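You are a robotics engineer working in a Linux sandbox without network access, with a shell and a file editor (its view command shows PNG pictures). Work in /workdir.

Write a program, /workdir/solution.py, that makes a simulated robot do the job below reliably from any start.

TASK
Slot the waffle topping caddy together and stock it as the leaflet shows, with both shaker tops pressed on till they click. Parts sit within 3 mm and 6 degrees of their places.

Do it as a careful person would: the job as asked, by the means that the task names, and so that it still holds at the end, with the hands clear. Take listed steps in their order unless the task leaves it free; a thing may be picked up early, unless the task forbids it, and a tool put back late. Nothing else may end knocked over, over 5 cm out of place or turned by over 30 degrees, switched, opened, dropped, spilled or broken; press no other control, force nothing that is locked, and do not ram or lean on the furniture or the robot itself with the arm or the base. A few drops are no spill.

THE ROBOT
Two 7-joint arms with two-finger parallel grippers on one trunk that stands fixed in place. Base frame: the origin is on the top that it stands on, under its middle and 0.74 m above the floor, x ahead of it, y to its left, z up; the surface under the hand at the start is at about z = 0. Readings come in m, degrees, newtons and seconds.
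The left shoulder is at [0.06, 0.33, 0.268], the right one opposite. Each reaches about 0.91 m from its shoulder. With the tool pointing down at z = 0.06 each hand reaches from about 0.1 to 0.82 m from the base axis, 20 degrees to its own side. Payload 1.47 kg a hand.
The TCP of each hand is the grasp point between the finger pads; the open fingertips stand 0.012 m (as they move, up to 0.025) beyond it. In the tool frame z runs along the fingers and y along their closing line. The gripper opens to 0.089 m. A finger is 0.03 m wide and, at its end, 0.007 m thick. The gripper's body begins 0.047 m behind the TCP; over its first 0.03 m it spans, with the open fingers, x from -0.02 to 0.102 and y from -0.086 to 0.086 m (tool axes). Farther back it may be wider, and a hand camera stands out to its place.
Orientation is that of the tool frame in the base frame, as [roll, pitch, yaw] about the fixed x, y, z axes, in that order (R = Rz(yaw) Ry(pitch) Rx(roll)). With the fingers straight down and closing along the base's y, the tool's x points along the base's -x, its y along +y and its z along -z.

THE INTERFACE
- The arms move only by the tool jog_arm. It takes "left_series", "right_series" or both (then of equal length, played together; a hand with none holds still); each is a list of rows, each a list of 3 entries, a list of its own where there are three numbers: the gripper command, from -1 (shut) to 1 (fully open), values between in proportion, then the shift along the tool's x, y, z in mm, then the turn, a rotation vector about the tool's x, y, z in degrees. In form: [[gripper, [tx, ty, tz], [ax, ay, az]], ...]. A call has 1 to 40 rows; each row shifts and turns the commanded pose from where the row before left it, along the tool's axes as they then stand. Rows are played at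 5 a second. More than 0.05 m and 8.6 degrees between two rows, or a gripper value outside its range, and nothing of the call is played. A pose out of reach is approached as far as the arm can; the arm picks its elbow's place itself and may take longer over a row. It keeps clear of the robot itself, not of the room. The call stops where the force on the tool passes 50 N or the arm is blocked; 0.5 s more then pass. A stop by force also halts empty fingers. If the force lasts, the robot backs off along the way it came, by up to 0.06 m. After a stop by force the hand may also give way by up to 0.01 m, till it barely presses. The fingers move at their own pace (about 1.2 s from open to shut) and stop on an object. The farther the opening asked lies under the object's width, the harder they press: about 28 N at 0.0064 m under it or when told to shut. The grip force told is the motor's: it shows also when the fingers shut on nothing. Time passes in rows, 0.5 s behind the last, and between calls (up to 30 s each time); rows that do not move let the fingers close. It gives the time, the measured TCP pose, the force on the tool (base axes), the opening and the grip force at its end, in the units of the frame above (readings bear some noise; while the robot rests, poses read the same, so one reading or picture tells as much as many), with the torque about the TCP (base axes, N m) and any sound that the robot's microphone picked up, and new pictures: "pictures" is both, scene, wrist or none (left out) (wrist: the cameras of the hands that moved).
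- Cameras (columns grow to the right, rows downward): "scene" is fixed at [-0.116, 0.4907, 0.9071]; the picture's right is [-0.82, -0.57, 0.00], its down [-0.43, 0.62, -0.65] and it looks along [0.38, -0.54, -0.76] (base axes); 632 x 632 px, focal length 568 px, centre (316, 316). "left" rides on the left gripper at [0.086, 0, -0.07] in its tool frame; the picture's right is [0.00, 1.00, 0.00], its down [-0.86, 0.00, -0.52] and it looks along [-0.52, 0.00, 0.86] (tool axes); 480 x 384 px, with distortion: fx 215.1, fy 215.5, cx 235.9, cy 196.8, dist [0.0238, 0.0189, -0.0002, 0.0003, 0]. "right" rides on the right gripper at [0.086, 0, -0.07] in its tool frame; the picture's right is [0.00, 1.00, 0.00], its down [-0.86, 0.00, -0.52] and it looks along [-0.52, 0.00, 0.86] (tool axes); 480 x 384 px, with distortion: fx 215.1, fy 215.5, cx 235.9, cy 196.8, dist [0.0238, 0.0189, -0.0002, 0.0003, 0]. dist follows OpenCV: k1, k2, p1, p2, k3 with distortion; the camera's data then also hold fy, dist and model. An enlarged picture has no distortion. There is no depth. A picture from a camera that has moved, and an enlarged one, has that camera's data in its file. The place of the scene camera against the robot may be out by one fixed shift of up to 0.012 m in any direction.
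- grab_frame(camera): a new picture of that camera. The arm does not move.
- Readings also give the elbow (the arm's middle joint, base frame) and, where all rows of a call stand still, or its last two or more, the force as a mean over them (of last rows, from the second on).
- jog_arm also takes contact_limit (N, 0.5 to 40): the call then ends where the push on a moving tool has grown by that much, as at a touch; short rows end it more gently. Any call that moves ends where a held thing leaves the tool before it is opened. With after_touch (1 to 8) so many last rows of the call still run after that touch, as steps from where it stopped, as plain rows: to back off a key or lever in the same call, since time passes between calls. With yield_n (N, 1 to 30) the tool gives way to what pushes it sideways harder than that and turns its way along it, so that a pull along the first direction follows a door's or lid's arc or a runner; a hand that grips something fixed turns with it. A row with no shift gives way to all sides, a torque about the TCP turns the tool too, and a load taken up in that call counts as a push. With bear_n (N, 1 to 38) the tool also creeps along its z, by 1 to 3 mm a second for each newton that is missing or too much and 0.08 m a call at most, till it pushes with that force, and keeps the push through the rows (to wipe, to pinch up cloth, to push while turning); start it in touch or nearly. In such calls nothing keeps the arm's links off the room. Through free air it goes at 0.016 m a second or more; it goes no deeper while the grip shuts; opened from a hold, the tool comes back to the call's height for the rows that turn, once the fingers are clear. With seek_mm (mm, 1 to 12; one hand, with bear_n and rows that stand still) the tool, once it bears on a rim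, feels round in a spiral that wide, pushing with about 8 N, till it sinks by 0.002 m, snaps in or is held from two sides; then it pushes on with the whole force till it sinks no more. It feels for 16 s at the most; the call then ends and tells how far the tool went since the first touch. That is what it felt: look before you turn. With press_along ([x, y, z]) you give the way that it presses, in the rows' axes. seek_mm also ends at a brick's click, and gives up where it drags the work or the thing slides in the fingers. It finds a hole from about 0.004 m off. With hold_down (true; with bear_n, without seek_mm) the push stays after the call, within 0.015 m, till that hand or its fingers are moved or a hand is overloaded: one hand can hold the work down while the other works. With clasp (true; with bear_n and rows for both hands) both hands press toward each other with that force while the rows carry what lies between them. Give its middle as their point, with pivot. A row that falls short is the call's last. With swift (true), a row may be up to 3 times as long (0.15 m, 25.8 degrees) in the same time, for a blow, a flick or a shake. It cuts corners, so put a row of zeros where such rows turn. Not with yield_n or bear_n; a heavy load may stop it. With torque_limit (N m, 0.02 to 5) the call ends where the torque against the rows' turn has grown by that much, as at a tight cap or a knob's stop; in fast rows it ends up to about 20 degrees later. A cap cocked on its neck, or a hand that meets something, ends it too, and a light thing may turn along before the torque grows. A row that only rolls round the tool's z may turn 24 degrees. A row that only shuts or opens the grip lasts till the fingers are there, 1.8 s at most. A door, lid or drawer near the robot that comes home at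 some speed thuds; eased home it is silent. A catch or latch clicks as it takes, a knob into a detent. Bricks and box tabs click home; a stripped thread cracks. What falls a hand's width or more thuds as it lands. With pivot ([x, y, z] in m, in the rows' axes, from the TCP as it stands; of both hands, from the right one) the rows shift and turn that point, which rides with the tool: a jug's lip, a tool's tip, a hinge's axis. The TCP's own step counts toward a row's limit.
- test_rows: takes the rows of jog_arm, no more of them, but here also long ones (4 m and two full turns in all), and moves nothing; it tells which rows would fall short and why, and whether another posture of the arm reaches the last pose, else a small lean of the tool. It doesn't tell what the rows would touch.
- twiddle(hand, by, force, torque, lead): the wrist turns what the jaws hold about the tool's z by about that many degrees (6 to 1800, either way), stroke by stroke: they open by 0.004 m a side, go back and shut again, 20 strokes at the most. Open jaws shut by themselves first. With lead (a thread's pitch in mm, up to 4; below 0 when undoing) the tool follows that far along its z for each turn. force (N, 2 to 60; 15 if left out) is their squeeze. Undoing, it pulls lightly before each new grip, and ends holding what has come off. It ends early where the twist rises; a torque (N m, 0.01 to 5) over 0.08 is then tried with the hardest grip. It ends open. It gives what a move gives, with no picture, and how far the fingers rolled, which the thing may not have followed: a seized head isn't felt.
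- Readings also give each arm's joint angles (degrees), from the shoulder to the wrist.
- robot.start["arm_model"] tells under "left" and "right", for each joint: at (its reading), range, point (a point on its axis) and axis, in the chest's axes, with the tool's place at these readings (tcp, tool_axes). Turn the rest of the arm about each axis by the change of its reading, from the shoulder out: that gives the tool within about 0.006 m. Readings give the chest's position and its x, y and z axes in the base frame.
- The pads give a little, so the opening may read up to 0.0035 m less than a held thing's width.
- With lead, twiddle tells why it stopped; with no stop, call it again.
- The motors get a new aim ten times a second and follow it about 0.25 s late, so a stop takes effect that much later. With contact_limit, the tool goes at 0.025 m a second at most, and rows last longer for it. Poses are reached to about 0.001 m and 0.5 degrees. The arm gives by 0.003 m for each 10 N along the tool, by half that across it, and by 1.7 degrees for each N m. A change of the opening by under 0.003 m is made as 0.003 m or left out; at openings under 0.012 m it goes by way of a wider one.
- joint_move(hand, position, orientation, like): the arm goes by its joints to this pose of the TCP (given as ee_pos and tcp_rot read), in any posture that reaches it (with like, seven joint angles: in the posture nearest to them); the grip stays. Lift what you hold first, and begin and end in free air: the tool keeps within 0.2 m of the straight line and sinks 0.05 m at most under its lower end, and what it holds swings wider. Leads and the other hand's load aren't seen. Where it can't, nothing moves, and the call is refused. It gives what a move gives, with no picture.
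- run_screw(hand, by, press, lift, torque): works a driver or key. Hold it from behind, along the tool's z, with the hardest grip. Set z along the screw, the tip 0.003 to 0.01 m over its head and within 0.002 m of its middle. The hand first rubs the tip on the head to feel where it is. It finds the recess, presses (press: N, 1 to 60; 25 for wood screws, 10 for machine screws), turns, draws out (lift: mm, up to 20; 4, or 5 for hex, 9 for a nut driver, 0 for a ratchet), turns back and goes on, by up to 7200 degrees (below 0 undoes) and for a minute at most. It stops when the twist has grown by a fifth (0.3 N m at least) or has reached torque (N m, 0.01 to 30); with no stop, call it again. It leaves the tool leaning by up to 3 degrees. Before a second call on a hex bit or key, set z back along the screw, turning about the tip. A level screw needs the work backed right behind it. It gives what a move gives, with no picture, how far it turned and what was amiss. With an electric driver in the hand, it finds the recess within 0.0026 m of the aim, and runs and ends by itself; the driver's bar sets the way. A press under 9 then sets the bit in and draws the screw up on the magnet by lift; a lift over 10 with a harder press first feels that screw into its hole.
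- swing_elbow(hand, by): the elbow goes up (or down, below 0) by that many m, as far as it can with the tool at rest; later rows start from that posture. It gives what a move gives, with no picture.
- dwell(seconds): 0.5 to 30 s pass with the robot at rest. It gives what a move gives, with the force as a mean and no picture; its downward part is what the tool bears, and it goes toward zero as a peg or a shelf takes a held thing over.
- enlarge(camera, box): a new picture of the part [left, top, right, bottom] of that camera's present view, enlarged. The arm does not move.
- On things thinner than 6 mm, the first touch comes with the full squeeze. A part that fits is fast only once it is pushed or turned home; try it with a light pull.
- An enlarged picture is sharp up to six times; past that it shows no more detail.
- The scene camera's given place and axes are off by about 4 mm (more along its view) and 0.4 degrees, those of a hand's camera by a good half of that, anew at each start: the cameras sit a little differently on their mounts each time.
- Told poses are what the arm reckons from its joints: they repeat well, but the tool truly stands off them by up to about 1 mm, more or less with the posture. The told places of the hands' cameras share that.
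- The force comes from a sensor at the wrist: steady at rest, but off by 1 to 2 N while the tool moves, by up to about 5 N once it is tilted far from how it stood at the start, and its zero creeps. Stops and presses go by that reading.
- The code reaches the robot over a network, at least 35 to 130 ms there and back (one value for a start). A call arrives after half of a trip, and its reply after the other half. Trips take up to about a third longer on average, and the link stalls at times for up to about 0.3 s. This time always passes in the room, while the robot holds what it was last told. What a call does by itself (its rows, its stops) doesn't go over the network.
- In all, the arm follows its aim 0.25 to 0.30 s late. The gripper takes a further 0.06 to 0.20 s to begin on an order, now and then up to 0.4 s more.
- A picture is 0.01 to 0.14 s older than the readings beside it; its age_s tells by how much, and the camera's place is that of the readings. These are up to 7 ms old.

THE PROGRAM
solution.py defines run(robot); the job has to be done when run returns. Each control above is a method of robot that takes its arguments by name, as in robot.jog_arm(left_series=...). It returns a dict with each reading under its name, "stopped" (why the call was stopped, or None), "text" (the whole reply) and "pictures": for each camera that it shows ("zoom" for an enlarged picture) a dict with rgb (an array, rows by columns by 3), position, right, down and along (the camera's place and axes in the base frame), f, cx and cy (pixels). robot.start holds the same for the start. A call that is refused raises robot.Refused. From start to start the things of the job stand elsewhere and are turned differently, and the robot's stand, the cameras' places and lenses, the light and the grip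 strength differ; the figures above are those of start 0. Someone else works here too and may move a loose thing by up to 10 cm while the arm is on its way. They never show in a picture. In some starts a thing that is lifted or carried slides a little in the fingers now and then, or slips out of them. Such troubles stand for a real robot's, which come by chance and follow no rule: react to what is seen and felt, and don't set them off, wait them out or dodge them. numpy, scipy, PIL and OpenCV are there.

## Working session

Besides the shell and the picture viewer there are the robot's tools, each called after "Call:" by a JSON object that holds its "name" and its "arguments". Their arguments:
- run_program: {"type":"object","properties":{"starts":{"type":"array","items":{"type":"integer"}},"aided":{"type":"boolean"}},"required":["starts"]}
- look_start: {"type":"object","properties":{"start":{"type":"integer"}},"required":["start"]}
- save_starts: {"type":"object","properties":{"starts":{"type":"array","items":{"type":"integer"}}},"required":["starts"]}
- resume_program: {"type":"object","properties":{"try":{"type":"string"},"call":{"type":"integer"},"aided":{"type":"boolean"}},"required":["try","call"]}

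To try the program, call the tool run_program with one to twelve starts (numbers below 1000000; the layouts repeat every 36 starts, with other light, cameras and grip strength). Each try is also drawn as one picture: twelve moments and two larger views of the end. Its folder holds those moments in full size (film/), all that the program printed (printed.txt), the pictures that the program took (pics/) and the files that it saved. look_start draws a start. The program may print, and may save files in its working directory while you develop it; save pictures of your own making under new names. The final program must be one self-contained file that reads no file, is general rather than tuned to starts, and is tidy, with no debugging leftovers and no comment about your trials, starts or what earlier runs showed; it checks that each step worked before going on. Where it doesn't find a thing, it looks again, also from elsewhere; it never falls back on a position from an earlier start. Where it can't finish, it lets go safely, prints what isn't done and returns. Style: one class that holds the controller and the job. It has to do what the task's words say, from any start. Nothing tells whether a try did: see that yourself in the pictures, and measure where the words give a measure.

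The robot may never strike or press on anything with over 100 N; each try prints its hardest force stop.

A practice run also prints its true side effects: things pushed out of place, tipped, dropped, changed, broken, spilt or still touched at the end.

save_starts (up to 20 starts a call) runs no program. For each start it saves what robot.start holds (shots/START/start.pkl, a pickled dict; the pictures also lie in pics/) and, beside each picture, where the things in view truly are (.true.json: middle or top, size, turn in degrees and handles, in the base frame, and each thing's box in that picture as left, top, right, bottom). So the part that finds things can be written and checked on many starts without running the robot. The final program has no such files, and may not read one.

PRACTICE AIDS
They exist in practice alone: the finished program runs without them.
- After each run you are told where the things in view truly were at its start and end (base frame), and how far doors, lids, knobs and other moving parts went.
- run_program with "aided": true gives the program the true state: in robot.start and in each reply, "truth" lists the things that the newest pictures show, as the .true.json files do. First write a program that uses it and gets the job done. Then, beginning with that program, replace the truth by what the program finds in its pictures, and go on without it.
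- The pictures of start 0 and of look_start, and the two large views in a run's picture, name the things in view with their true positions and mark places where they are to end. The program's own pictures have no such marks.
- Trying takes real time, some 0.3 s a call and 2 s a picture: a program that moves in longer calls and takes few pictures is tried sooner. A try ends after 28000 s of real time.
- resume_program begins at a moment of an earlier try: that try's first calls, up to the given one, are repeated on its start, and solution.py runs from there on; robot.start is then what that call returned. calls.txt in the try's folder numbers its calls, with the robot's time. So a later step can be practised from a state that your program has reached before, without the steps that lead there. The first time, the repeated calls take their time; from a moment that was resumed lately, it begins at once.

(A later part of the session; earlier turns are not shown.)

```bash
cd /workdir && cat src/00_head.py src/10_motion.py
```

```text
"""Slots the waffle topping caddy together and stocks it as its leaflet shows.

Lengths are in mm, angles in degrees and poses are 4x4 matrices in the robot's base frame.
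A thing's own frame lies in the middle of its foot, with x along its length and z up.
"""
from contextlib import suppress
from functools import lru_cache
from itertools import compress, product
from types import SimpleNamespace

import cv2
import numpy as np
from scipy.optimize import least_squares
from scipy.sparse import csr_matrix
from scipy.sparse.csgraph import dijkstra
from scipy.spatial.transform import Rotation

HANDS = ("left", "right")
MIRROR = {"left": -1, "right": 1}
FULL_GAP, DRAG_GAP = 89.0, 22.0
FLIGHT_HEIGHT = 400.0
WRIST = (0, 0, -247)

# Room that a thing takes up, as upright prisms: x, y, half length, half width, rounding, height.
PRISMS = {
    "base": [(0, 62.5, 102.5, 4, 0, 48), (0, -62.5, 102.5, 4, 0, 48), (98.5, 0, 4, 66, 0, 48), (-98.5, 0, 4, 66, 0, 48)],
    "rest": [(0, 0, 80, 77, 0, 21)],
    "divider": [(0, 0, 62, 3, 0, 46)],
    "board": [(0, 0, 98, 4, 0, 58), (0, 0, 84, 4, 0, 72), (0, 0, 70, 4, 0, 86), (0, 0, 56, 4, 0, 134)],
    "sign": [(0, 0, 40, 8.5, 0, 44)],
    "bottle": [(0, 0, 0, 0, 24, 92), (0, 0, 0, 0, 16, 111), (0, 0, 0, 0, 6, 130)],
    "jar": [(0, 0, 0, 0, 24, 72), (0, 0, 0, 0, 22, 87)],
    "shaker": [(0, 0, 0, 0, 24, 74), (0, 0, 0, 0, 19, 86)],
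    "top": [(0, 0, 0, 0, 23.3, 17)],
    "capped": [(0, 0, 0, 0, 24, 92)],
    "leaflet": [(0, 7.4 * i, 215, 102 - 7.4 * i, 0, 26.5 * (i + 1)) for i in range(10)],
    "post": [(-33, 0, 102, 30, 0, 80), (10, 0, 0, 0, 48, 80)],
    "arm": [(0, 0, 0, 0, 63, 15), (0, 0, 0, 0, 48, 150)],
}
# How a thing is held: its width, the opening on the way to it, the fingertips' height over its foot.
GRIPS = {
    "divider": (6, 20, 30), "board": (8, 32, 113), "sign": (17, 41, 22),
    "bottle": (48, 68, 67), "jar": (48, 68, 53), "shaker": (48, 68, 56), "capped": (48, 68, 56), "top": (46.6, 66, 3),
}
# How a fallen thing is held: its width, the opening on the way to it, how far the fingertips pass the grip's middle,
# the tool's leans, and the grips, each as x and z of its middle and its turn against an upright grip.
SIDE_LEANS = (-45, -55, -65, -75, -85, -105, -155, -165, 70, 90, 110)
SIDE_GRIPS = {
    "divider": (57.3, 59.7, 0.5, [-83], [(33.35, 43.5, (0, 0, 90)), (-33.35, 43.5, (0, 0, 90))]),
    "board": (19, 31, 3.2, [0], [(0, 124.5, (90, 0, 0)), (0, 124.5, (-90, 0, 0))]),
    "sign": (80, 89, 2.5, [-71], [(0, 26, (0, 0, 90))]),
    "bottle": (48, 60, 8, SIDE_LEANS, [(0, z, (0, 0, 0)) for z in (28, 48, 68)]),
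    "top": (46.6, 60, 8, [-140, 180, 160], [(0, -2, (0, 0, 0))]),
    **dict.fromkeys(("jar", "shaker", "capped"), (48, 60, 8, SIDE_LEANS, [(0, z, (0, 0, 0)) for z in (24, 40, 56)])),
}
# How far over its seat the foot of a part is when it can first touch the caddy.
ENTRY = {"divider": 40, "board": 46, "sign": 14, "bottle": 46, "jar": 46, "shaker": 46, "capped": 46, "top": 11}
ROUND = ("bottle", "jar", "shaker", "capped", "top")
# Where the foot of a part is tried, one after the other, when it doesn't go in.
TAPS = [(0, 0), (0, 0), (0.8, 0), (-0.8, 0), (0, 0.7), (0, -0.7), (0.8, 0.8), (-0.8, -0.8), (0.8, -0.8), (-0.8, 0.8),
        (1.6, 0), (-1.6, 0), (0, 1.4), (0, -1.4)]
# The survey of the table: bearing and distance from the shoulder, and the tool's lean.
SURVEY = {
    "left": [(20, 360, -14), (-15, 450, -20), (-45, 360, -14), (-75, 300, -5)],
    "right": [(78, 300, -5), (50, 360, -14), (30, 450, -20), (0, 330, -8), (-15, 450, -20), (-50, 450, -20), (-90, 360, -14), (-140, 330, -8)],
}
# From where a place is viewed all round, in a frame whose x points away from the shoulder.
VIEWPOINTS = [(-40, 170), (130, 110), (0, 0), (130, -110), (-40, -170)]

# Hue, its tolerance and the least and most saturation of each colour, in log chroma.
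COLOURS = {
    "brown": (-35, 17, 0.33, 9), "wood": (-58, 22, 0.17, 0.58), "green": (-145, 35, 0.18, 9), "blue": (101, 25, 0.25, 9),
    "pink": (20, 13, 0.3, 9), "red": (0, 10, 0.6, 9), "orange": (-55, 11, 0.6, 9),
}
# Half outlines: of the plates, after their thickness, as x and z, and of the round things as radius and z.
PLATES = {
    "base": (133.7, [(102.85, 0), (102.85, 48)]),
    "divider": (6.0, [(62, 0), (62, 46), (6.2, 46), (4.7, 43.7), (4.7, 23)]),
    "board": (8.0, [(28.8, 0), (28.8, 23), (36.2, 23), (36.2, 0), (98, 0), (98, 48), (56, 90), (56, 128), (50, 134),
                    (0, 134), (0, 115), (39, 115), (39, 93)]),
    "sign": (17.0, [(40, 0), (40, 44)]),
    "leaflet": (1.0, [(210, 0), (210, 304)]),
}
PROFILES = {
    "shaker": [(24, 0), (24, 74), (18.8, 74), (18.8, 84), (17.8, 86)],
    "capped": [(24, 0), (24, 74), (23.3, 75), (23.3, 88.5), (20.5, 92)],
    "jar": [(24, 0), (24, 71), (22, 73), (22, 85), (20.7, 87)],
    "bottle": [(24, 0), (24, 86), (15.8, 98), (15.8, 111)],
    "top": [(19.4, 14), (19.4, 0), (23.3, 0), (23.3, 13.5), (20.5, 17)],
}
# The heights between which a thing is white or bears white letters.
WHITE_BANDS = {"bottle": [(55, 79), (97, 130)], "jar": [(46, 66)], "shaker": [(48, 68)], "capped": [(48, 68)], "sign": [(33, 40)]}
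HOLE_RING = 9.1
# The share of its edges or holes that has to be found for a thing to count as seen.
GOOD_FIT = {"base": 0.5, "divider": 0.5, "board": 0.42, "sign": 0.3, **dict.fromkeys(ROUND, 0.3), "shaker": 0.35}
# How well edges and colours from all round have to fit for a search to end at once, and for it to succeed at all.
SURE_FIT, FAIR_FIT = 0.26, 0.14
# Level layers by which things are found from afar, given as their prisms are.
PATTERNS = {
    "base": PRISMS["base"] + [(0, 0, 95, 59, 0, 8)],
    "board": [(0, 0, 96, 4, 0, 48), (0, 0, 56, 4, 0, 92), (0, 0, 52, 4, 0, 133)],
    "divider": [(0, 0, 62, 3, 0, 26), (0, 0, 62, 3, 0, 46)],
    "sign": [(0, 0, 40, 8.5, 0, 4), (0, 0, 40, 8.5, 0, 42)],
    "bottle": [(0, 0, 0, 0, 24, 5), (0, 0, 0, 0, 24, 85), (0, 0, 0, 0, 15, 110)],
    "jar": [(0, 0, 0, 0, 24, 5), (0, 0, 0, 0, 22, 85)],
    "shaker": [(0, 0, 0, 0, 24, 5), (0, 0, 0, 0, 19, 84)],
    "capped": [(0, 0, 0, 0, 24, 5), (0, 0, 0, 0, 24, 72)],
    "top": [(0, 0, 0, 0, 22, 12)],
    "leaflet": [(0, 0, 210, 96.5, 0, 0)],
}
MAP_STEP, WAY_STEP = 4.0, 10.0
WORK_AREA = ((-150, -1000), (820, 720))

# The caddy in the frame of its base, whose y points from the labelled front to the back.
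FLOOR, RIM, REST_FLOOR = 8.0, 48.0, 5.0
INNER_X, INNER_Y = 94.8, 58.8
GROOVE_X, CELL_X, CELL_Y = 32.5, 65.0, 31.3
TOP_SEAT, SIGN_SEAT = 75.0, 120.0
# The stock, the back row first: kind, colour, column and row. A row's middle goes in while there is room beside it.
STOCK = {
    "blueberry jar": ("jar", "blue", 0, 1), "strawberry bottle": ("bottle", "red", -1, 1), "caramel bottle": ("bottle", "orange", 1, 1),
    "sprinkles jar": ("jar", "pink", 0, -1), "sugar shaker": ("shaker", "white", -1, -1), "cinnamon shaker": ("shaker", "brown", 1, -1),
}
TOPS = {"first shaker top": "sugar shaker", "second shaker top": "cinnamon shaker"}
DIVIDERS = {"first divider": -1, "second divider": 1}
STEPS = [*DIVIDERS, "board", *STOCK, *TOPS, "sign"]


def frame(x=0.0, y=0.0, z=0.0, yaw=0.0):
    """The upright pose at a place."""
    pose = turn(0, 0, yaw)
    pose[:3, 3] = x, y, z
    return pose


def turn(*vector):
    """The pose that only turns, by a rotation vector."""
    pose = np.eye(4)
    pose[:3, :3] = Rotation.from_rotvec(vector, degrees=True).as_matrix()
    return pose


def pointing_down(lean):
    """The tool's attitude with its x ahead and its body leaning towards its camera."""
    return turn(180, 0, 0) @ turn(0, -lean, 0)


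def shifted(pose, x=0.0, y=0.0, z=0.0):
    """The pose moved along the base's axes."""
    return frame(x, y, z) @ pose


def at_height(pose, z):
    return shifted(pose, z=z - pose[2, 3])


def carried(pose, points):
    """Points of a frame, given in the frame that its pose is given in."""
    return np.asarray(points, float) @ pose[:3, :3].T + pose[:3, 3]


def rotation_vector(pose):
    return Rotation.from_matrix(pose[:3, :3]).as_rotvec(degrees=True)


def bearing(vector):
    return np.degrees(np.arctan2(vector[1], vector[0]))


def wrapped(angle, period=360):
    return (angle + period / 2) % period - period / 2


def box_points(x, y, z, spacing):
    """A lattice that fills a box, given by its ranges."""
    axes = [np.linspace(a, b, int(abs(b - a) / spacing) + 2) for a, b in (x, y, z)]
    return np.stack(np.meshgrid(*axes), -1).reshape(-1, 3)


def edged_box(x, y, z):
    """Points that fill a box, and lie so close along its edges that no plate fits between them."""
    fine = box_points(x, y, z, 6)
    on_faces = np.sum((fine == fine.min(0)) | (fine == fine.max(0)), 1)
    return np.vstack([box_points(x, y, z, 26), fine[on_faces == 2]])


def map_places(shape, area):
    """The points of the table for which the cells of a map stand."""
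    return np.dstack([*np.indices(shape)[::-1] * MAP_STEP + np.reshape(area[0], (2, 1, 1)), np.zeros(shape)])


def tip_reach(gap):
    """How far the fingertips stand beyond the TCP: they swing on links."""
    return 12 + np.sqrt(55 ** 2 - (gap / 2 - 9) ** 2) - 42


def ramp(value, zero, one):
    return np.clip((value - zero) / (one - zero), 0, 1)


def nudge(change):
    """The pose for a small shift and turn, given as six numbers."""
    return frame(*change[:3]) @ turn(*change[3:])


def apart(one, other):
    """The level distance between two poses."""
    return norm(one[:2, 3] - other[:2, 3])


def slant(pose):
    """The angle between a pose's z and straight up."""
    return np.degrees(np.arccos(np.clip(pose[2, 2], -1, 1)))


def fallen(pose):
    return slant(pose) > 10


def lies_low(tool):
    return slant(tool) < 130


def tilt_of(pose):
    """What is left of a tool pose without its place and the bearing of its x."""
    return turn(*rotation_vector(frame(yaw=-bearing(pose[:, 0])) @ pose))


def tilt_between(start, end, part):
    return tilt_of(start) @ turn(*part * rotation_vector(inverse(tilt_of(start)) @ tilt_of(end)))


def cheapest_path(costs, start, end):
    """The cells along the cheapest path through a stack of cost maps, whose last map adjoins the first."""
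    costs[:, [0, -1]] = costs[:, :, [0, -1]] = 1e6
    index = np.arange(costs.size).reshape(costs.shape)
    steps = [(1, 0, 0), (0, 1, 0), (0, 0, 1), (0, 1, 1), (0, 1, -1)]
    weights = np.ravel([(costs + np.roll(costs, step, (0, 1, 2))) * norm(np.multiply(step, (3, 1, 1))) for step in steps])
    links = np.tile(index.ravel(), len(steps)), np.ravel([np.roll(index, step, (0, 1, 2)) for step in steps])
    first, last = np.ravel_multi_index(np.transpose([start, end]), costs.shape, mode="wrap")
    _, onward = dijkstra(csr_matrix((weights, links)), directed=False, indices=last, return_predecessors=True)
    path = [first]
    while path[-1] != last:
        path.append(onward[path[-1]])
    return np.transpose(np.unravel_index(path, costs.shape))


def subdivided(way, stride):
    """The poses of a way with more between them, so that no step is longer than stride or turns by over a fifth of it."""
    poses = way[:1]
    for one, other in zip(way, way[1:]):
        shift, spin = other[:3, 3] - one[:3, 3], rotation_vector(inverse(one) @ other)
        count = int(max(norm(shift), 5 * norm(spin)) / stride) + 1
        poses += [shifted(one, *shift * part / count) @ turn(*spin * part / count) for part in range(1, count + 1)]
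    return poses


def height_of(kind):
    return PRISMS[kind][-1][-1]


def middle_of(kind, pose):
    return carried(pose, (0, 0, height_of(kind) / 2))


def posed(thing, pose):
    """A stand-in for a thing at another pose."""
    return SimpleNamespace(**{**vars(thing), "pose": pose})


def levelled(kind, pose):
    """A thing's pose turned about its middle until it stands or lies level."""
    up = max([*pose[:3, :3].T, *-pose[:3, :3].T], key=lambda axis: axis[2])
    pivot = frame(*middle_of(kind, pose), bearing(up))
    return pivot @ turn(0, -np.degrees(np.arccos(min(up[2], 1))), 0) @ inverse(pivot) @ pose


def centred(kind, pose):
    """A thing's pose shifted over the table until its middle lies over the origin."""
    return shifted(pose, *-middle_of(kind, pose)[:2])


inverse = np.linalg.inv
norm = np.linalg.norm


class CaddyJob:
    """Controls both arms and does the job with them."""

    def __init__(self, robot):
        self.robot = robot
        self.reading = robot.start
        chest = np.array(robot.start["chest position"])
        self.shoulder = {hand: 1000 * (chest + robot.start["arm_model"][hand]["point"][0]) for hand in HANDS}
        self.aim = {hand: self.tool(hand) for hand in HANDS}
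        self.opening = {hand: FULL_GAP for hand in HANDS}
        self.load = {hand: None for hand in HANDS}
        self.mount = {hand: inverse(self.tool(hand)) @ self.camera_pose(robot.start["pictures"][hand]) for hand in HANDS}
        self.mount_error = {hand: np.eye(4) for hand in HANDS}
        self.table_colour = {}
        self.calibrated = []
        self.hand = HANDS[0]
        self.bare_table = None
        self.rest_play = 40.0
        self.things = {}
        self.add("post", "post", frame())
        for hand in HANDS:
            self.add(hand + " arm", "arm", frame(*self.shoulder[hand][:2]), "white")

    def add(self, name, kind, pose, colour=None):
        self.things[name] = SimpleNamespace(name=name, kind=kind, pose=pose, colour=colour, placed=False, lost=False, jolted=False, tried=[])
        return self.things[name]

    def note(self, thing, pose):
        """Keeps a thing's new pose; the base takes along what has been put into it."""
        for part in self.things.values():
            if part.placed and thing.kind == "base":
                part.pose = pose @ inverse(thing.pose) @ part.pose
                part.jolted |= apart(pose, thing.pose) > 6
        thing.pose = pose

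    # ------------------------------------------------------------------ moving

    def tool(self, hand):
        """The pose of the TCP as last read."""
        pose = frame(*1000 * np.array(self.reading[hand + "_ee_pos"]))
        pose[:3, :3] = Rotation.from_euler("xyz", self.reading[hand + "_tcp_rot"], degrees=True).as_matrix()
        return pose

    def gap(self, hand):
        return 1000 * self.reading[hand + "_finger_gap"]

    def rows(self, hand, way, stride):
        """Rows that lead from the hand's aim through the poses of a way, none longer than stride."""
        grip = float(np.clip(2 * self.opening[hand] / FULL_GAP - 1, -1, 1))
        poses = subdivided([self.aim[hand], *way], stride)
        steps = [inverse(one) @ other for one, other in zip(poses, poses[1:])]
        return [[grip, step[:3, 3].tolist(), rotation_vector(step).tolist()] for step in steps]

    def move(self, hand, way, stride=40.0, **options):
        """Moves through the poses of a way and tells whether the move ran to its end."""
        before = self.tool(hand)
        rows = self.rows(hand, way, stride)
        for first in range(0, len(rows), 40):
            self.reading = self.robot.jog_arm(**{hand + "_series": rows[first:first + 40]}, pictures="none", **options)
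            if self.reading["stopped"]:
                break
        # Rows add to the pose last commanded, which isn't told: it is reckoned, and drawn towards the readings.
        error = inverse(way[-1]) @ self.tool(hand)
        shift, spin = error[:3, 3], rotation_vector(error)
        if self.reading["stopped"] or norm(shift) > 2.5 or norm(spin) > 1.2:
            self.aim[hand] = self.tool(hand)
        else:
            self.aim[hand] = way[-1] @ frame(*shift / 3) @ turn(*spin / 3)
        return self.follow_load(hand, before)

    def follow_load(self, hand, before):
        """Takes a hand's load along from the tool's pose before a move, and tells whether the move ran to its end."""
        thing = self.load[hand]
        if thing:
            thing.pose = self.tool(hand) @ inverse(before) @ thing.pose
            if "left the tool" in (self.reading["stopped"] or "") or self.gap(hand) < thing.held.width - 4.5:
                thing.lost, self.load[hand] = True, None
                raise RuntimeError(f"the {thing.name} slipped out of the {hand} hand")
        return not self.reading["stopped"]

    def go(self, hand, way, stride=40.0):
        """Moves through free air and makes sure of the arrival."""
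        for _ in range(3):
            if not self.move(hand, way + way[-1:], stride):
                raise RuntimeError(f"the {hand} arm was stopped ({self.reading['stopped']})")
            way = way[-1:]
            error = inverse(way[0]) @ self.tool(hand)
            if norm(error[:3, 3]) < 2 and norm(rotation_vector(error)) < 0.8:
                return
            if norm(self.reading[hand + "_contact_force"]) > 14:
                raise RuntimeError(f"the {hand} hand has met something")
        if norm(error[:3, 3]) > 8:
            raise RuntimeError(f"the {hand} arm fell short")

    def settle(self, hand, pose, point, tolerance=0.3):
        """Brings a point of the tool frame exactly over its place, always from the same side as the joints stick."""
        aim = pose
        for _ in range(5):
            self.go(hand, [shifted(aim, 2.5, 2.5, 6), shifted(aim, z=4), aim], 8)
            error = inverse(self.tool(hand)) @ pose
            miss = carried(pose, point) - carried(self.tool(hand), point)
            spin = rotation_vector(error)
            if norm(miss[:2]) < tolerance and abs(spin[2]) < tolerance:
                return
            aim = shifted(self.aim[hand], *miss) @ frame(*point) @ turn(*spin) @ frame(*-point)

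    def lower(self, hand, depth, stride, limit):
        """Goes straight down until it touches with that force, and tells whether it met nothing."""
        return self.move(hand, [shifted(self.aim[hand], z=-depth)], stride, contact_limit=limit)

    def lift(self, hand, height, stride=10.0):
        self.go(hand, [shifted(self.aim[hand], z=height)], stride)

    def set_fingers(self, hand, opening):
        self.opening[hand] = opening
        self.move(hand, [self.aim[hand]])

    def reaches(self, hand, way):
        """Whether the arm can follow a way from where it stands."""
        try:
            reply = self.robot.test_rows(**{hand + "_series": self.rows(hand, way[:-1:len(way) // 36 + 1] + way[-1:], 1000)})
        except self.robot.Refused:
            return False
        return "every row is in reach" in reply["text"]

    def polar(self, hand, pose):
        """Bearing and distance of a tool pose from the shoulder, and the tool's yaw against that bearing."""
        offset = pose[:2, 3] - self.shoulder[hand][:2]
        return bearing(offset), norm(offset), wrapped(bearing(pose[:, 0]) - bearing(offset))

    def around_shoulder(self, hand, azimuth, radius, height, twist=0.0):
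        x, y, _ = self.shoulder[hand]
        return frame(x, y, height, azimuth) @ frame(radius, 0, 0, twist)

    def arc(self, hand, start, end):
        """A way between two poses that swings round the shoulder and keeps the wrist within its range."""
        first, last = (np.r_[self.polar(hand, pose), pose[2, 3]] for pose in (start, end))
        count = int(np.max(np.abs(last - first) / (15, 150, 45, 300))) + 1
        way = []
        for part in np.arange(1, count) / count:
            azimuth, radius, twist, height = first + part * (last - first)
            way.append(self.around_shoulder(hand, azimuth, radius, height, twist) @ tilt_between(start, end, part))
        return way + [end]

    def rise(self, hand):
        """Takes a hand straight up as far as the robot's shoulders let it, then out from them and up to where it can fly."""
        if self.aim[hand][2, 3] < 225:
            self.move(hand, [at_height(self.aim[hand], 230)], 20)
        if self.aim[hand][2, 3] < FLIGHT_HEIGHT - 80:
            out = self.eased(self.aim[hand])
            azimuth, radius, twist = self.polar(hand, out)
            self.move(hand, [out, self.eased(self.around_shoulder(hand, azimuth, min(radius, 580), FLIGHT_HEIGHT - 40, twist) @ tilt_of(out))])
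        if self.aim[hand][2, 3] < 225:
            raise RuntimeError(f"the {hand} hand can't rise")

    def fly(self, hand, pose):
        """Takes a hand to a pose high over the table, if it is empty or will lie low with the elbow up over the line to it."""
        self.rise(hand)
        (azimuth, _, twist), (first_azimuth, _, first_twist) = self.polar(hand, pose), self.polar(hand, self.aim[hand])
        if abs(azimuth - first_azimuth) > 105:
            halfway = self.around_shoulder(hand, (azimuth + first_azimuth) / 2, 400, FLIGHT_HEIGHT, (twist + first_twist) / 2)
            if not self.fly(hand, halfway @ pointing_down(0)):
                return False
        roll = np.degrees(np.arcsin(pose[2, 0])) * np.sin(np.radians(twist)) * lies_low(pose)
        like = [MIRROR[hand] * azimuth, -20 + abs(roll) / 3, 0, 115, MIRROR[hand] * roll, 75, -MIRROR[hand] * np.clip(twist + roll / 2, -170, 170)]
        angles, before = Rotation.from_matrix(pose[:3, :3]).as_euler("xyz", degrees=True), self.tool(hand)
        if not self.load[hand] or lies_low(pose):
            with suppress(self.robot.Refused):
                self.reading = self.robot.joint_move(hand=hand, position=(pose[:3, 3] / 1000).tolist(),
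                                                     orientation=angles.tolist(), like=[float(a) for a in like])
                self.aim[hand] = self.tool(hand)
                return self.follow_load(hand, before)
        way = self.arc(hand, self.aim[hand], pose) + [pose]
        return self.reaches(hand, way) and self.move(hand, way)

    def park(self, hand):
        """Swings an arm out to its own side, away from the work."""
        pose = self.around_shoulder(hand, -115 * MIRROR[hand], 450, 420) @ pointing_down(0)
        if apart(pose, self.tool(hand)) > 20 and not self.fly(hand, pose):
            raise RuntimeError(f"the {hand} arm doesn't get out of the way")

    def use(self, hand):
        """Makes room for an arm."""
        self.park(HANDS[1 - HANDS.index(hand)])
        self.hand = hand

    def wait(self, seconds):
        self.reading = self.robot.dwell(seconds=seconds)
```

```bash
cd /workdir && cat src/20_plan.py
```

```text
    # ---------------------------------------------------------------- planning

    @staticmethod
    def gripper_parts(gap):
        """Points that fill the fingers, their knuckles and the gripper's housing, in the tool frame."""
        tip, inner, elbow = tip_reach(gap), gap / 2, 53 + 0.39 * gap
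        finger = np.vstack([box_points((-15, 15), (inner, inner + 7), (tip - 38, tip), 9),
                            box_points((-8.5, 8.5), (inner + 7, inner + 13), (tip - 38, tip - 9), 9)])
        knuckle = np.vstack([box_points((-7, 7), (50, elbow), (-52, -41), 9),
                             *(np.linspace((x, inner + 13, tip - 38), (x, elbow, -41), 7) for x in (-8, 8))])
        return [finger, knuckle, finger * (1, -1, 1), knuckle * (1, -1, 1), edged_box((-20, 28), (-50, 50), (-77, -46))]

    def hand_points(self, gap):
        """Points that fill the gripper, its camera, the hump on its back and the wrist, in the tool frame."""
        rims = {z: np.radians(np.arange(0, 360, 20 if z < -80 else 8)) for z in range(-80, -300, -26)}
        wrist = [np.c_[45 * np.cos(rim), 45 * np.sin(rim), np.full(len(rim), z)] for z, rim in rims.items()]
        camera, hump = edged_box((28, 102), (-25, 25), (-95, -50)), edged_box((-57, -45), (-20, 20), (-130, -83))
        return np.vstack([*self.gripper_parts(gap), camera, hump, *wrist])

    @staticmethod
    @lru_cache
    def body_points(kind):
        """Points over the underside of a thing and the tops of its prisms, in its own frame."""
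        layers = []
        for _, _, length, width, rounding, height in [(*PRISMS[kind][0][:5], 0), *PRISMS[kind]]:
            points = box_points((-length - rounding, length + rounding), (-width - rounding, width + rounding), (0, 0), 14)
            layers.append(points / (np.maximum(norm(points, axis=1, keepdims=True) / rounding, 1) if rounding else 1) + (0, 0, height))
        return np.vstack(layers)

    def prisms(self, without=(), near=None):
        """The prisms of the things that stand about: x, y, cos, sin, half length, half width, rounding, top."""
        table = []
        for thing in self.things.values():
            if thing.name not in without and not thing.lost and (near is None or norm(thing.pose[:2, 3] - near[0][:2]) < near[1]):
                pose, shapes = thing.pose, PRISMS[thing.kind]
                if fallen(pose):
                    points = carried(pose, self.body_points(thing.kind))
                    middle, size, yaw = cv2.minAreaRect(points[:, :2].astype(np.float32))
                    pose, shapes = frame(*middle, 0, yaw), [(0, 0, size[0] / 2, size[1] / 2, 0, points[:, 2].max())]
                yaw = np.radians(bearing(pose[:, 0]))
                for x, y, length, width, rounding, height in shapes:
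                    x, y, top = carried(pose, (x, y, height))
                    table.append((x, y, np.cos(yaw), np.sin(yaw), length, width, rounding, top))
        return np.reshape(table, (-1, 8))

    @staticmethod
    def separation(points, prisms):
        """For each point and prism, how far the point lies beside the prism and how far above it."""
        x, y, cos, sin, length, width, rounding, top = prisms.T
        dx, dy = points[:, :1] - x, points[:, 1:2] - y
        along, across = np.abs(cos * dx + sin * dy) - length, np.abs(cos * dy - sin * dx) - width
        beside = np.hypot(np.maximum(along, 0), np.maximum(across, 0)) + np.minimum(np.maximum(along, across), 0)
        return beside - rounding, points[:, 2:] - top

    def relief(self, spots, prisms, far, near):
        """The height of the prisms at spots of the table, which fades between two distances from them."""
        beside, above = self.separation(spots, prisms)
        return np.max(-above * ramp(beside, far, near), 1, initial=0)

    def clearance(self, points, prisms):
        beside, above = self.separation(points, prisms)
        return np.min(np.maximum(beside, above))

    def columns(self):
        """The upright parts of the robot, each with the distance that a hand has to keep from its axis."""
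        return [(self.shoulder[hand][:2], 80) for hand in HANDS] + [(np.zeros(2), 45)]

    def column_room(self, points):
        return np.min([norm(points[:, :2] - axis, axis=1) - margin for axis, margin in self.columns()], 0)

    def table_room(self, points):
        """How far points lie from the table's edges and from things that have no part in the job."""
        cells = np.rint((points[:, :2] - WORK_AREA[0]) / MAP_STEP).astype(int)
        columns, rows = np.clip(cells, 0, np.array(self.bare_table.shape[::-1]) - 1).T
        return self.bare_table[rows, columns]

    def eased(self, pose):
        """A tool pose moved out from the robot's columns to the nearest place where the hand can turn freely."""
        shifts = np.mgrid[0:201:10, -200:201:10].reshape(2, -1).T
        free = self.column_room(pose[:2, 3] + shifts) > 140
        return shifted(pose, *shifts[np.argmin(norm(shifts, axis=1) + 1000 * ~free)])

    def heights_needed(self, poses, points, prisms, margin):
        """How high each of some tool poses has to be for points of the tool frame to clear the table by a margin and all prisms by two."""
        heights = []
        for pose in poses:
            swept = carried(at_height(pose, 0), points)
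            beside, above = self.separation(swept, prisms)
            heights.append(margin - np.min(above[beside < margin] - margin, initial=swept[:, 2].min()))
        return np.array(heights)

    def route(self, hand, start, end, points, prisms):
        """A way from one pose to another that rises as far as points of the tool frame need to pass over all prisms."""
        def across(first, last):
            if apart(first, last) < 40 and norm(rotation_vector(inverse(first) @ last)) < 10:
                return [first, last]
            return [first, self.eased(first), *self.arc(hand, self.eased(first), self.eased(last)), last]

        level = across(at_height(start, 0), at_height(end, 0))
        safe = self.heights_needed(subdivided(level, 20), points, prisms, 18 if len(level) > 2 else 2).max()
        if min(slant(start), slant(end)) < 140:
            safe = max(safe, 260)
        return across(*(at_height(pose, max(safe, pose[2, 3])) for pose in (start, end))) + [end]

    def harm_map(self, hand, end, places, yaws):
        """For each yaw of the tool and each place, the harm that it would do if the load fell there."""
        thing, spots, shape = self.load[hand], places.reshape(-1, 3), places.shape[:2]
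        prisms = self.prisms((thing.name,))
        relief = self.relief(spots, prisms, 26, 6) + 1000 * (self.column_room(spots) < 15) + 120 * (self.table_room(spots) == 0)
        room = np.minimum(self.separation(spots, prisms)[0].min(1), self.table_room(spots) - 30)
        offset = (spots - self.shoulder[hand])[:, :2]
        harm = (1 if thing.kind in ROUND else 8) + 12 * ramp(room, 60, 24) + 20 * ramp(np.abs(norm(offset, axis=1) - 440), 250, 320)
        harms = []
        for yaw in yaws:
            swept = self.envelope(hand) @ (frame(yaw=yaw) @ tilt_of(end))[:3, :3].T
            swept = swept[np.argsort(swept[:, 2])]
            cells, lowest = np.unique(np.rint(swept[:, :2] / WAY_STEP).astype(int), axis=0, return_index=True)
            fall = np.max([np.roll(relief.reshape(shape), -cell, (0, 1)) - z for cell, z in zip(cells, swept[lowest, 2] - swept[0, 2])], 0)
            harms.append(fall / 8 + (harm + 300 * ramp(np.abs(wrapped(yaw - bearing(offset.T))), 150, 175)).reshape(shape))
        return np.array(harms)

    def low_way(self, hand, end):
        """A way that keeps a load low and over bare table, where a fall does least harm."""
        start = self.aim[hand]
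        ends = np.array([(bearing(pose[:, 0]) % 360, *pose[:2, 3]) for pose in (start, end)])
        low, high, step = np.r_[0, ends.min(0)[1:] - 260], ends.max(0) + 260, (15, WAY_STEP, WAY_STEP)
        places = np.moveaxis(np.mgrid[low[1]:high[1]:WAY_STEP, low[2]:high[2]:WAY_STEP, 0:1], 0, -1)[:, :, 0]
        cells = cheapest_path(self.harm_map(hand, end, places, range(0, 360, 15)), *np.rint((ends - low) / step).astype(int))
        track = np.vstack([ends[0], ends[0], low + cells[1:-1] * step, ends[1], ends[1]])
        track[:, 0] = np.unwrap(track[:, 0], period=360)
        for _ in range(4):
            track[1:-1] = (track[:-2] + 2 * track[1:-1] + track[2:]) / 4
        poses = [frame(x, y, 0, yaw) @ tilt_between(start, end, index / (len(track) - 1)) for index, (yaw, x, y) in enumerate(track)]
        needed = self.heights_needed(poses, self.envelope(hand), self.prisms((self.load[hand].name,)), 12)
        steps = np.abs(np.arange(len(poses)) - np.arange(len(poses))[:, None])
        way = [at_height(pose, z) for pose, z in zip(poses, np.max(needed - 16 * np.maximum(steps - 2, 0), 1))]
        return [way[0], *way[:-1:2], way[-1], end]

    def hoist(self, hand, pose):
        """Takes a load to a pose over all that stands between; a tool that will lie low comes down with the elbow raised."""
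        if lies_low(pose):
            self.overlook(hand, pose, self.polar(hand, pose)[2])
            self.fly(hand, at_height(pose, FLIGHT_HEIGHT - 100))
            with suppress(self.robot.Refused):
                self.reading = self.robot.swing_elbow(hand=hand, by=0.3)
            if pose[2, 3] < 110 and abs(self.reading[hand + "_joint angles"][-1]) < 90:
                raise RuntimeError(f"the {hand} wrist would hang under the tool")
        self.go(hand, self.way_to(hand, pose), 12 if lies_low(pose) else 35)

    def carry(self, hand, pose):
        """Takes a load to a pose, and makes sure that it hasn't slid in the fingers before it passes near or over anything."""
        way = apart(pose, self.aim[hand]) > 40 and min(slant(pose), slant(self.aim[hand])) > 140 and self.low_way(hand, pose)
        if not way or not self.reaches(hand, way):
            return self.hoist(hand, pose)
        thing = self.load[hand]
        body, prisms = carried(inverse(self.tool(hand)) @ thing.pose, self.body_points(thing.kind)), self.prisms((thing.name,))
        room = [self.separation(carried(step, body), prisms)[0].min() for step in way]
        stops = [0]
        for index in range(3, len(way)):
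            comes_near = index > stops[-1] + 5 and 4 <= min(room[index - 1:index + 3]) and room[index] < 40
            if comes_near or room[index] < 4 <= room[index - 1]:
                stops.append(index)
        for first, last in zip(stops, [*stops[1:], None]):
            if first and norm((self.measure_grasp(hand) - thing.held.grasp)[:3, 3]) > 11:
                raise RuntimeError(f"the {thing.name} has slid in the {hand} hand")
            self.go(hand, way[first:last], 35)

    def envelope(self, hand):
        """The points of a hand and of what it holds, in the tool frame."""
        thing = self.load[hand]
        if thing:
            return self.loaded_points(thing.kind, inverse(thing.pose) @ self.tool(hand), thing.held.width)
        return self.hand_points(self.opening[hand])

    def loaded_points(self, kind, grasp, width):
        return np.vstack([self.hand_points(width), carried(inverse(grasp), self.body_points(kind))])

    def way_to(self, hand, pose):
        held = (self.load[hand].name,) if self.load[hand] else ()
        return self.route(hand, self.aim[hand], pose, self.envelope(hand), self.prisms(held))

    def strain(self, hand, pose):
        """A cost for how near a tool pose lies to the limits of the arm; a tool that lies low needs bare table under it."""
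        if lies_low(pose) and self.table_room(np.linspace(pose[:3, 3], carried(pose, WRIST), 10)).min() < 60:
            return np.inf
        wrist = carried(pose, WRIST) - self.shoulder[hand]
        stretch = np.hypot(norm(wrist[:2]) - 76, wrist[2])
        _, radius, twist = self.polar(hand, pose)
        camera = norm(carried(pose, (102, 0, -70))[:2] - self.shoulder[hand][:2])
        outward = pose[:2, 2] @ wrist[:2] / norm(wrist[:2])
        forearm = self.shoulder[hand][2] + wrist[2] + 100 * min(outward, 0)
        if not 100 < stretch < 655 or camera < 85 or outward > 0.55 or forearm < 62:
            return np.inf
        excess = [(170 - stretch) / 20, (stretch - 560) / 30, (abs(twist) - 125) / 25, (170 - camera) / 40]
        return np.sum(np.maximum(excess, 0) ** 2) + abs(twist) / 400 + radius / 1000

    def in_caddy(self, pose):
        return np.all(np.abs(carried(inverse(self.things["base"].pose), pose[:3, 3])[:2]) < (100, 64))

    def opening_for(self, thing):
        width, opening, _ = GRIPS[thing.kind]
        if self.crowded_by_board(thing) is not None:
            return width + 9
        return width + 6 if thing.kind in ROUND and self.in_caddy(thing.pose) else opening

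    def grasps(self, thing):
        """The ways to hold a thing: the tool's pose in its frame, its width there and the opening on the way to it."""
        width, _, tips = GRIPS[thing.kind]
        for lean in (0, 10, 20, 30, -10, -20):
            corner = 12 * abs(np.sin(np.radians(lean))) * (thing.kind in ROUND)
            yield frame(z=tips + corner) @ pointing_down(lean) @ frame(z=-tip_reach(width)), width, self.opening_for(thing)
        if fallen(thing.pose):
            width, opening, depth, leans, grips = SIDE_GRIPS[thing.kind]
            for lean, (x, z, spin) in product(leans, grips):
                yield frame(x, 0, z) @ turn(*spin) @ pointing_down(lean) @ frame(z=depth - tip_reach(width)), width, opening

    def options(self, thing, goals, hands):
        """Ways to take a thing and to set it at one of its goals, the best first."""
        beside_board = ("board",) if self.crowded_by_board(thing) is not None else ()
        prisms = self.prisms(without=(thing.name, *beside_board))
        spins = range(0, 360, 15) if thing.kind in ROUND else (0, 180)

        def crowding(pose, hand_points, least):
            points = carried(pose, hand_points)
            room = min(self.clearance(points, prisms), points[:, 2].min() + 1 + fallen(thing.pose))
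            free = self.column_room(points).min()
            if room <= least or free <= 0 or slant(pose) < 140 and self.clearance(carried(pose, [WRIST]), prisms) < 100:
                return np.inf
            return 40 / (room - least + 1) + 20 / (free + 5)

        found = []
        for index, (grasp, width, opening) in enumerate(self.grasps(thing)):
            open_hand, shut_hand = self.hand_points(opening), self.hand_points(width + 5)
            if fallen(thing.pose):
                open_hand = np.vstack([open_hand, open_hand - (0, 0, self.hover_height(thing))])
            picks = [(spin, thing.pose @ frame(yaw=spin) @ grasp) for spin in spins]
            picks = [(spin, pick) for spin, pick in picks if slant(pick) > 125]
            ends = [(hand, goal, self.strain(hand, goal @ grasp)) for hand in hands for goal in goals if picks]
            ends = [(hand, goal, end + crowding(goal @ grasp, shut_hand, -1) / 4) for hand, goal, end in ends if np.isfinite(end)]
            for spin, pick in picks:
                cost = crowding(pick, open_hand, -3 if self.in_caddy(thing.pose) else 1) + (180 - slant(pick)) / (3 if beside_board else 6)
                starts = {hand: cost + self.strain(hand, pick) + 0.4 * (hand != self.hand) + thing.tried.count((hand, index)) ** 3 for hand in hands}
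                found += [SimpleNamespace(cost=starts[hand] + end, hand=hand, spin=spin, index=index, grasp=grasp, width=width, opening=opening, goal=goal)
                          for hand, goal, end in ends if np.isfinite(starts[hand] + end)]
        return sorted(found, key=lambda option: option.cost)

    def attitudes(self, thing):
        """How a thing is best set down, and failing that: as it lies, with either of two sides up.

        A thing that is upside down can't be stood up in one go: a container comes to lie, a top is set on its edge.
        """
        if slant(thing.pose) < 135:
            yield [frame()]
        elif thing.kind in ROUND:
            yield [frame(z=22) @ turn(0, 71, 0) if thing.kind == "top" else frame(z=24) @ turn(0, 90, 0)]
        if slant(thing.pose) > 45 and thing.kind in ROUND:
            level = levelled(thing.kind, thing.pose @ frame(yaw=bearing(-thing.pose[2])))
            level = shifted(level, z=-carried(level, self.edges(thing.kind)[:, 0])[:, 2].min())
            yield [level, level @ frame(yaw=180)]

    def free_spots(self, thing, attitudes):
        """Poses on the bare table near the caddy in which a thing has room round it."""
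        spots = map_places(self.bare_table.shape, WORK_AREA)[::5, ::5].reshape(-1, 3)
        prisms, found = self.prisms((thing.name,)), []
        from_base, from_thing = (norm(spots - pose[:3, 3], axis=1) for pose in (self.things["base"].pose, thing.pose))
        for yaw in range(0, 360, 30):
            along = [spots + frame(yaw=yaw)[:3, 0] * PRISMS[thing.kind][0][2] * part for part in np.linspace(-1, 1, 5)]
            room = np.min([np.minimum(self.separation(places, prisms)[0].min(1), self.table_room(places)) for places in along], 0)
            cost = from_base + from_thing / 2 + 5 * np.maximum(100 - room, 0) + 3 * np.maximum(190 - self.column_room(spots), 0)
            cost[(room < 45) | (from_base < 150)] = np.inf
            if fallen(attitudes[0]):
                cost[(room < 90) | (self.column_room(spots) < 150) | (self.column_room(spots) > 480)] = np.inf
            for _ in range(30 if fallen(thing.pose) else 8):
                if np.isfinite(cost.min()):
                    found += [frame(*spots[cost.argmin()], yaw) @ centred(thing.kind, attitude) for attitude in attitudes]
                    cost[norm(spots - spots[cost.argmin()], axis=1) < 70] = np.inf
        return found
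```

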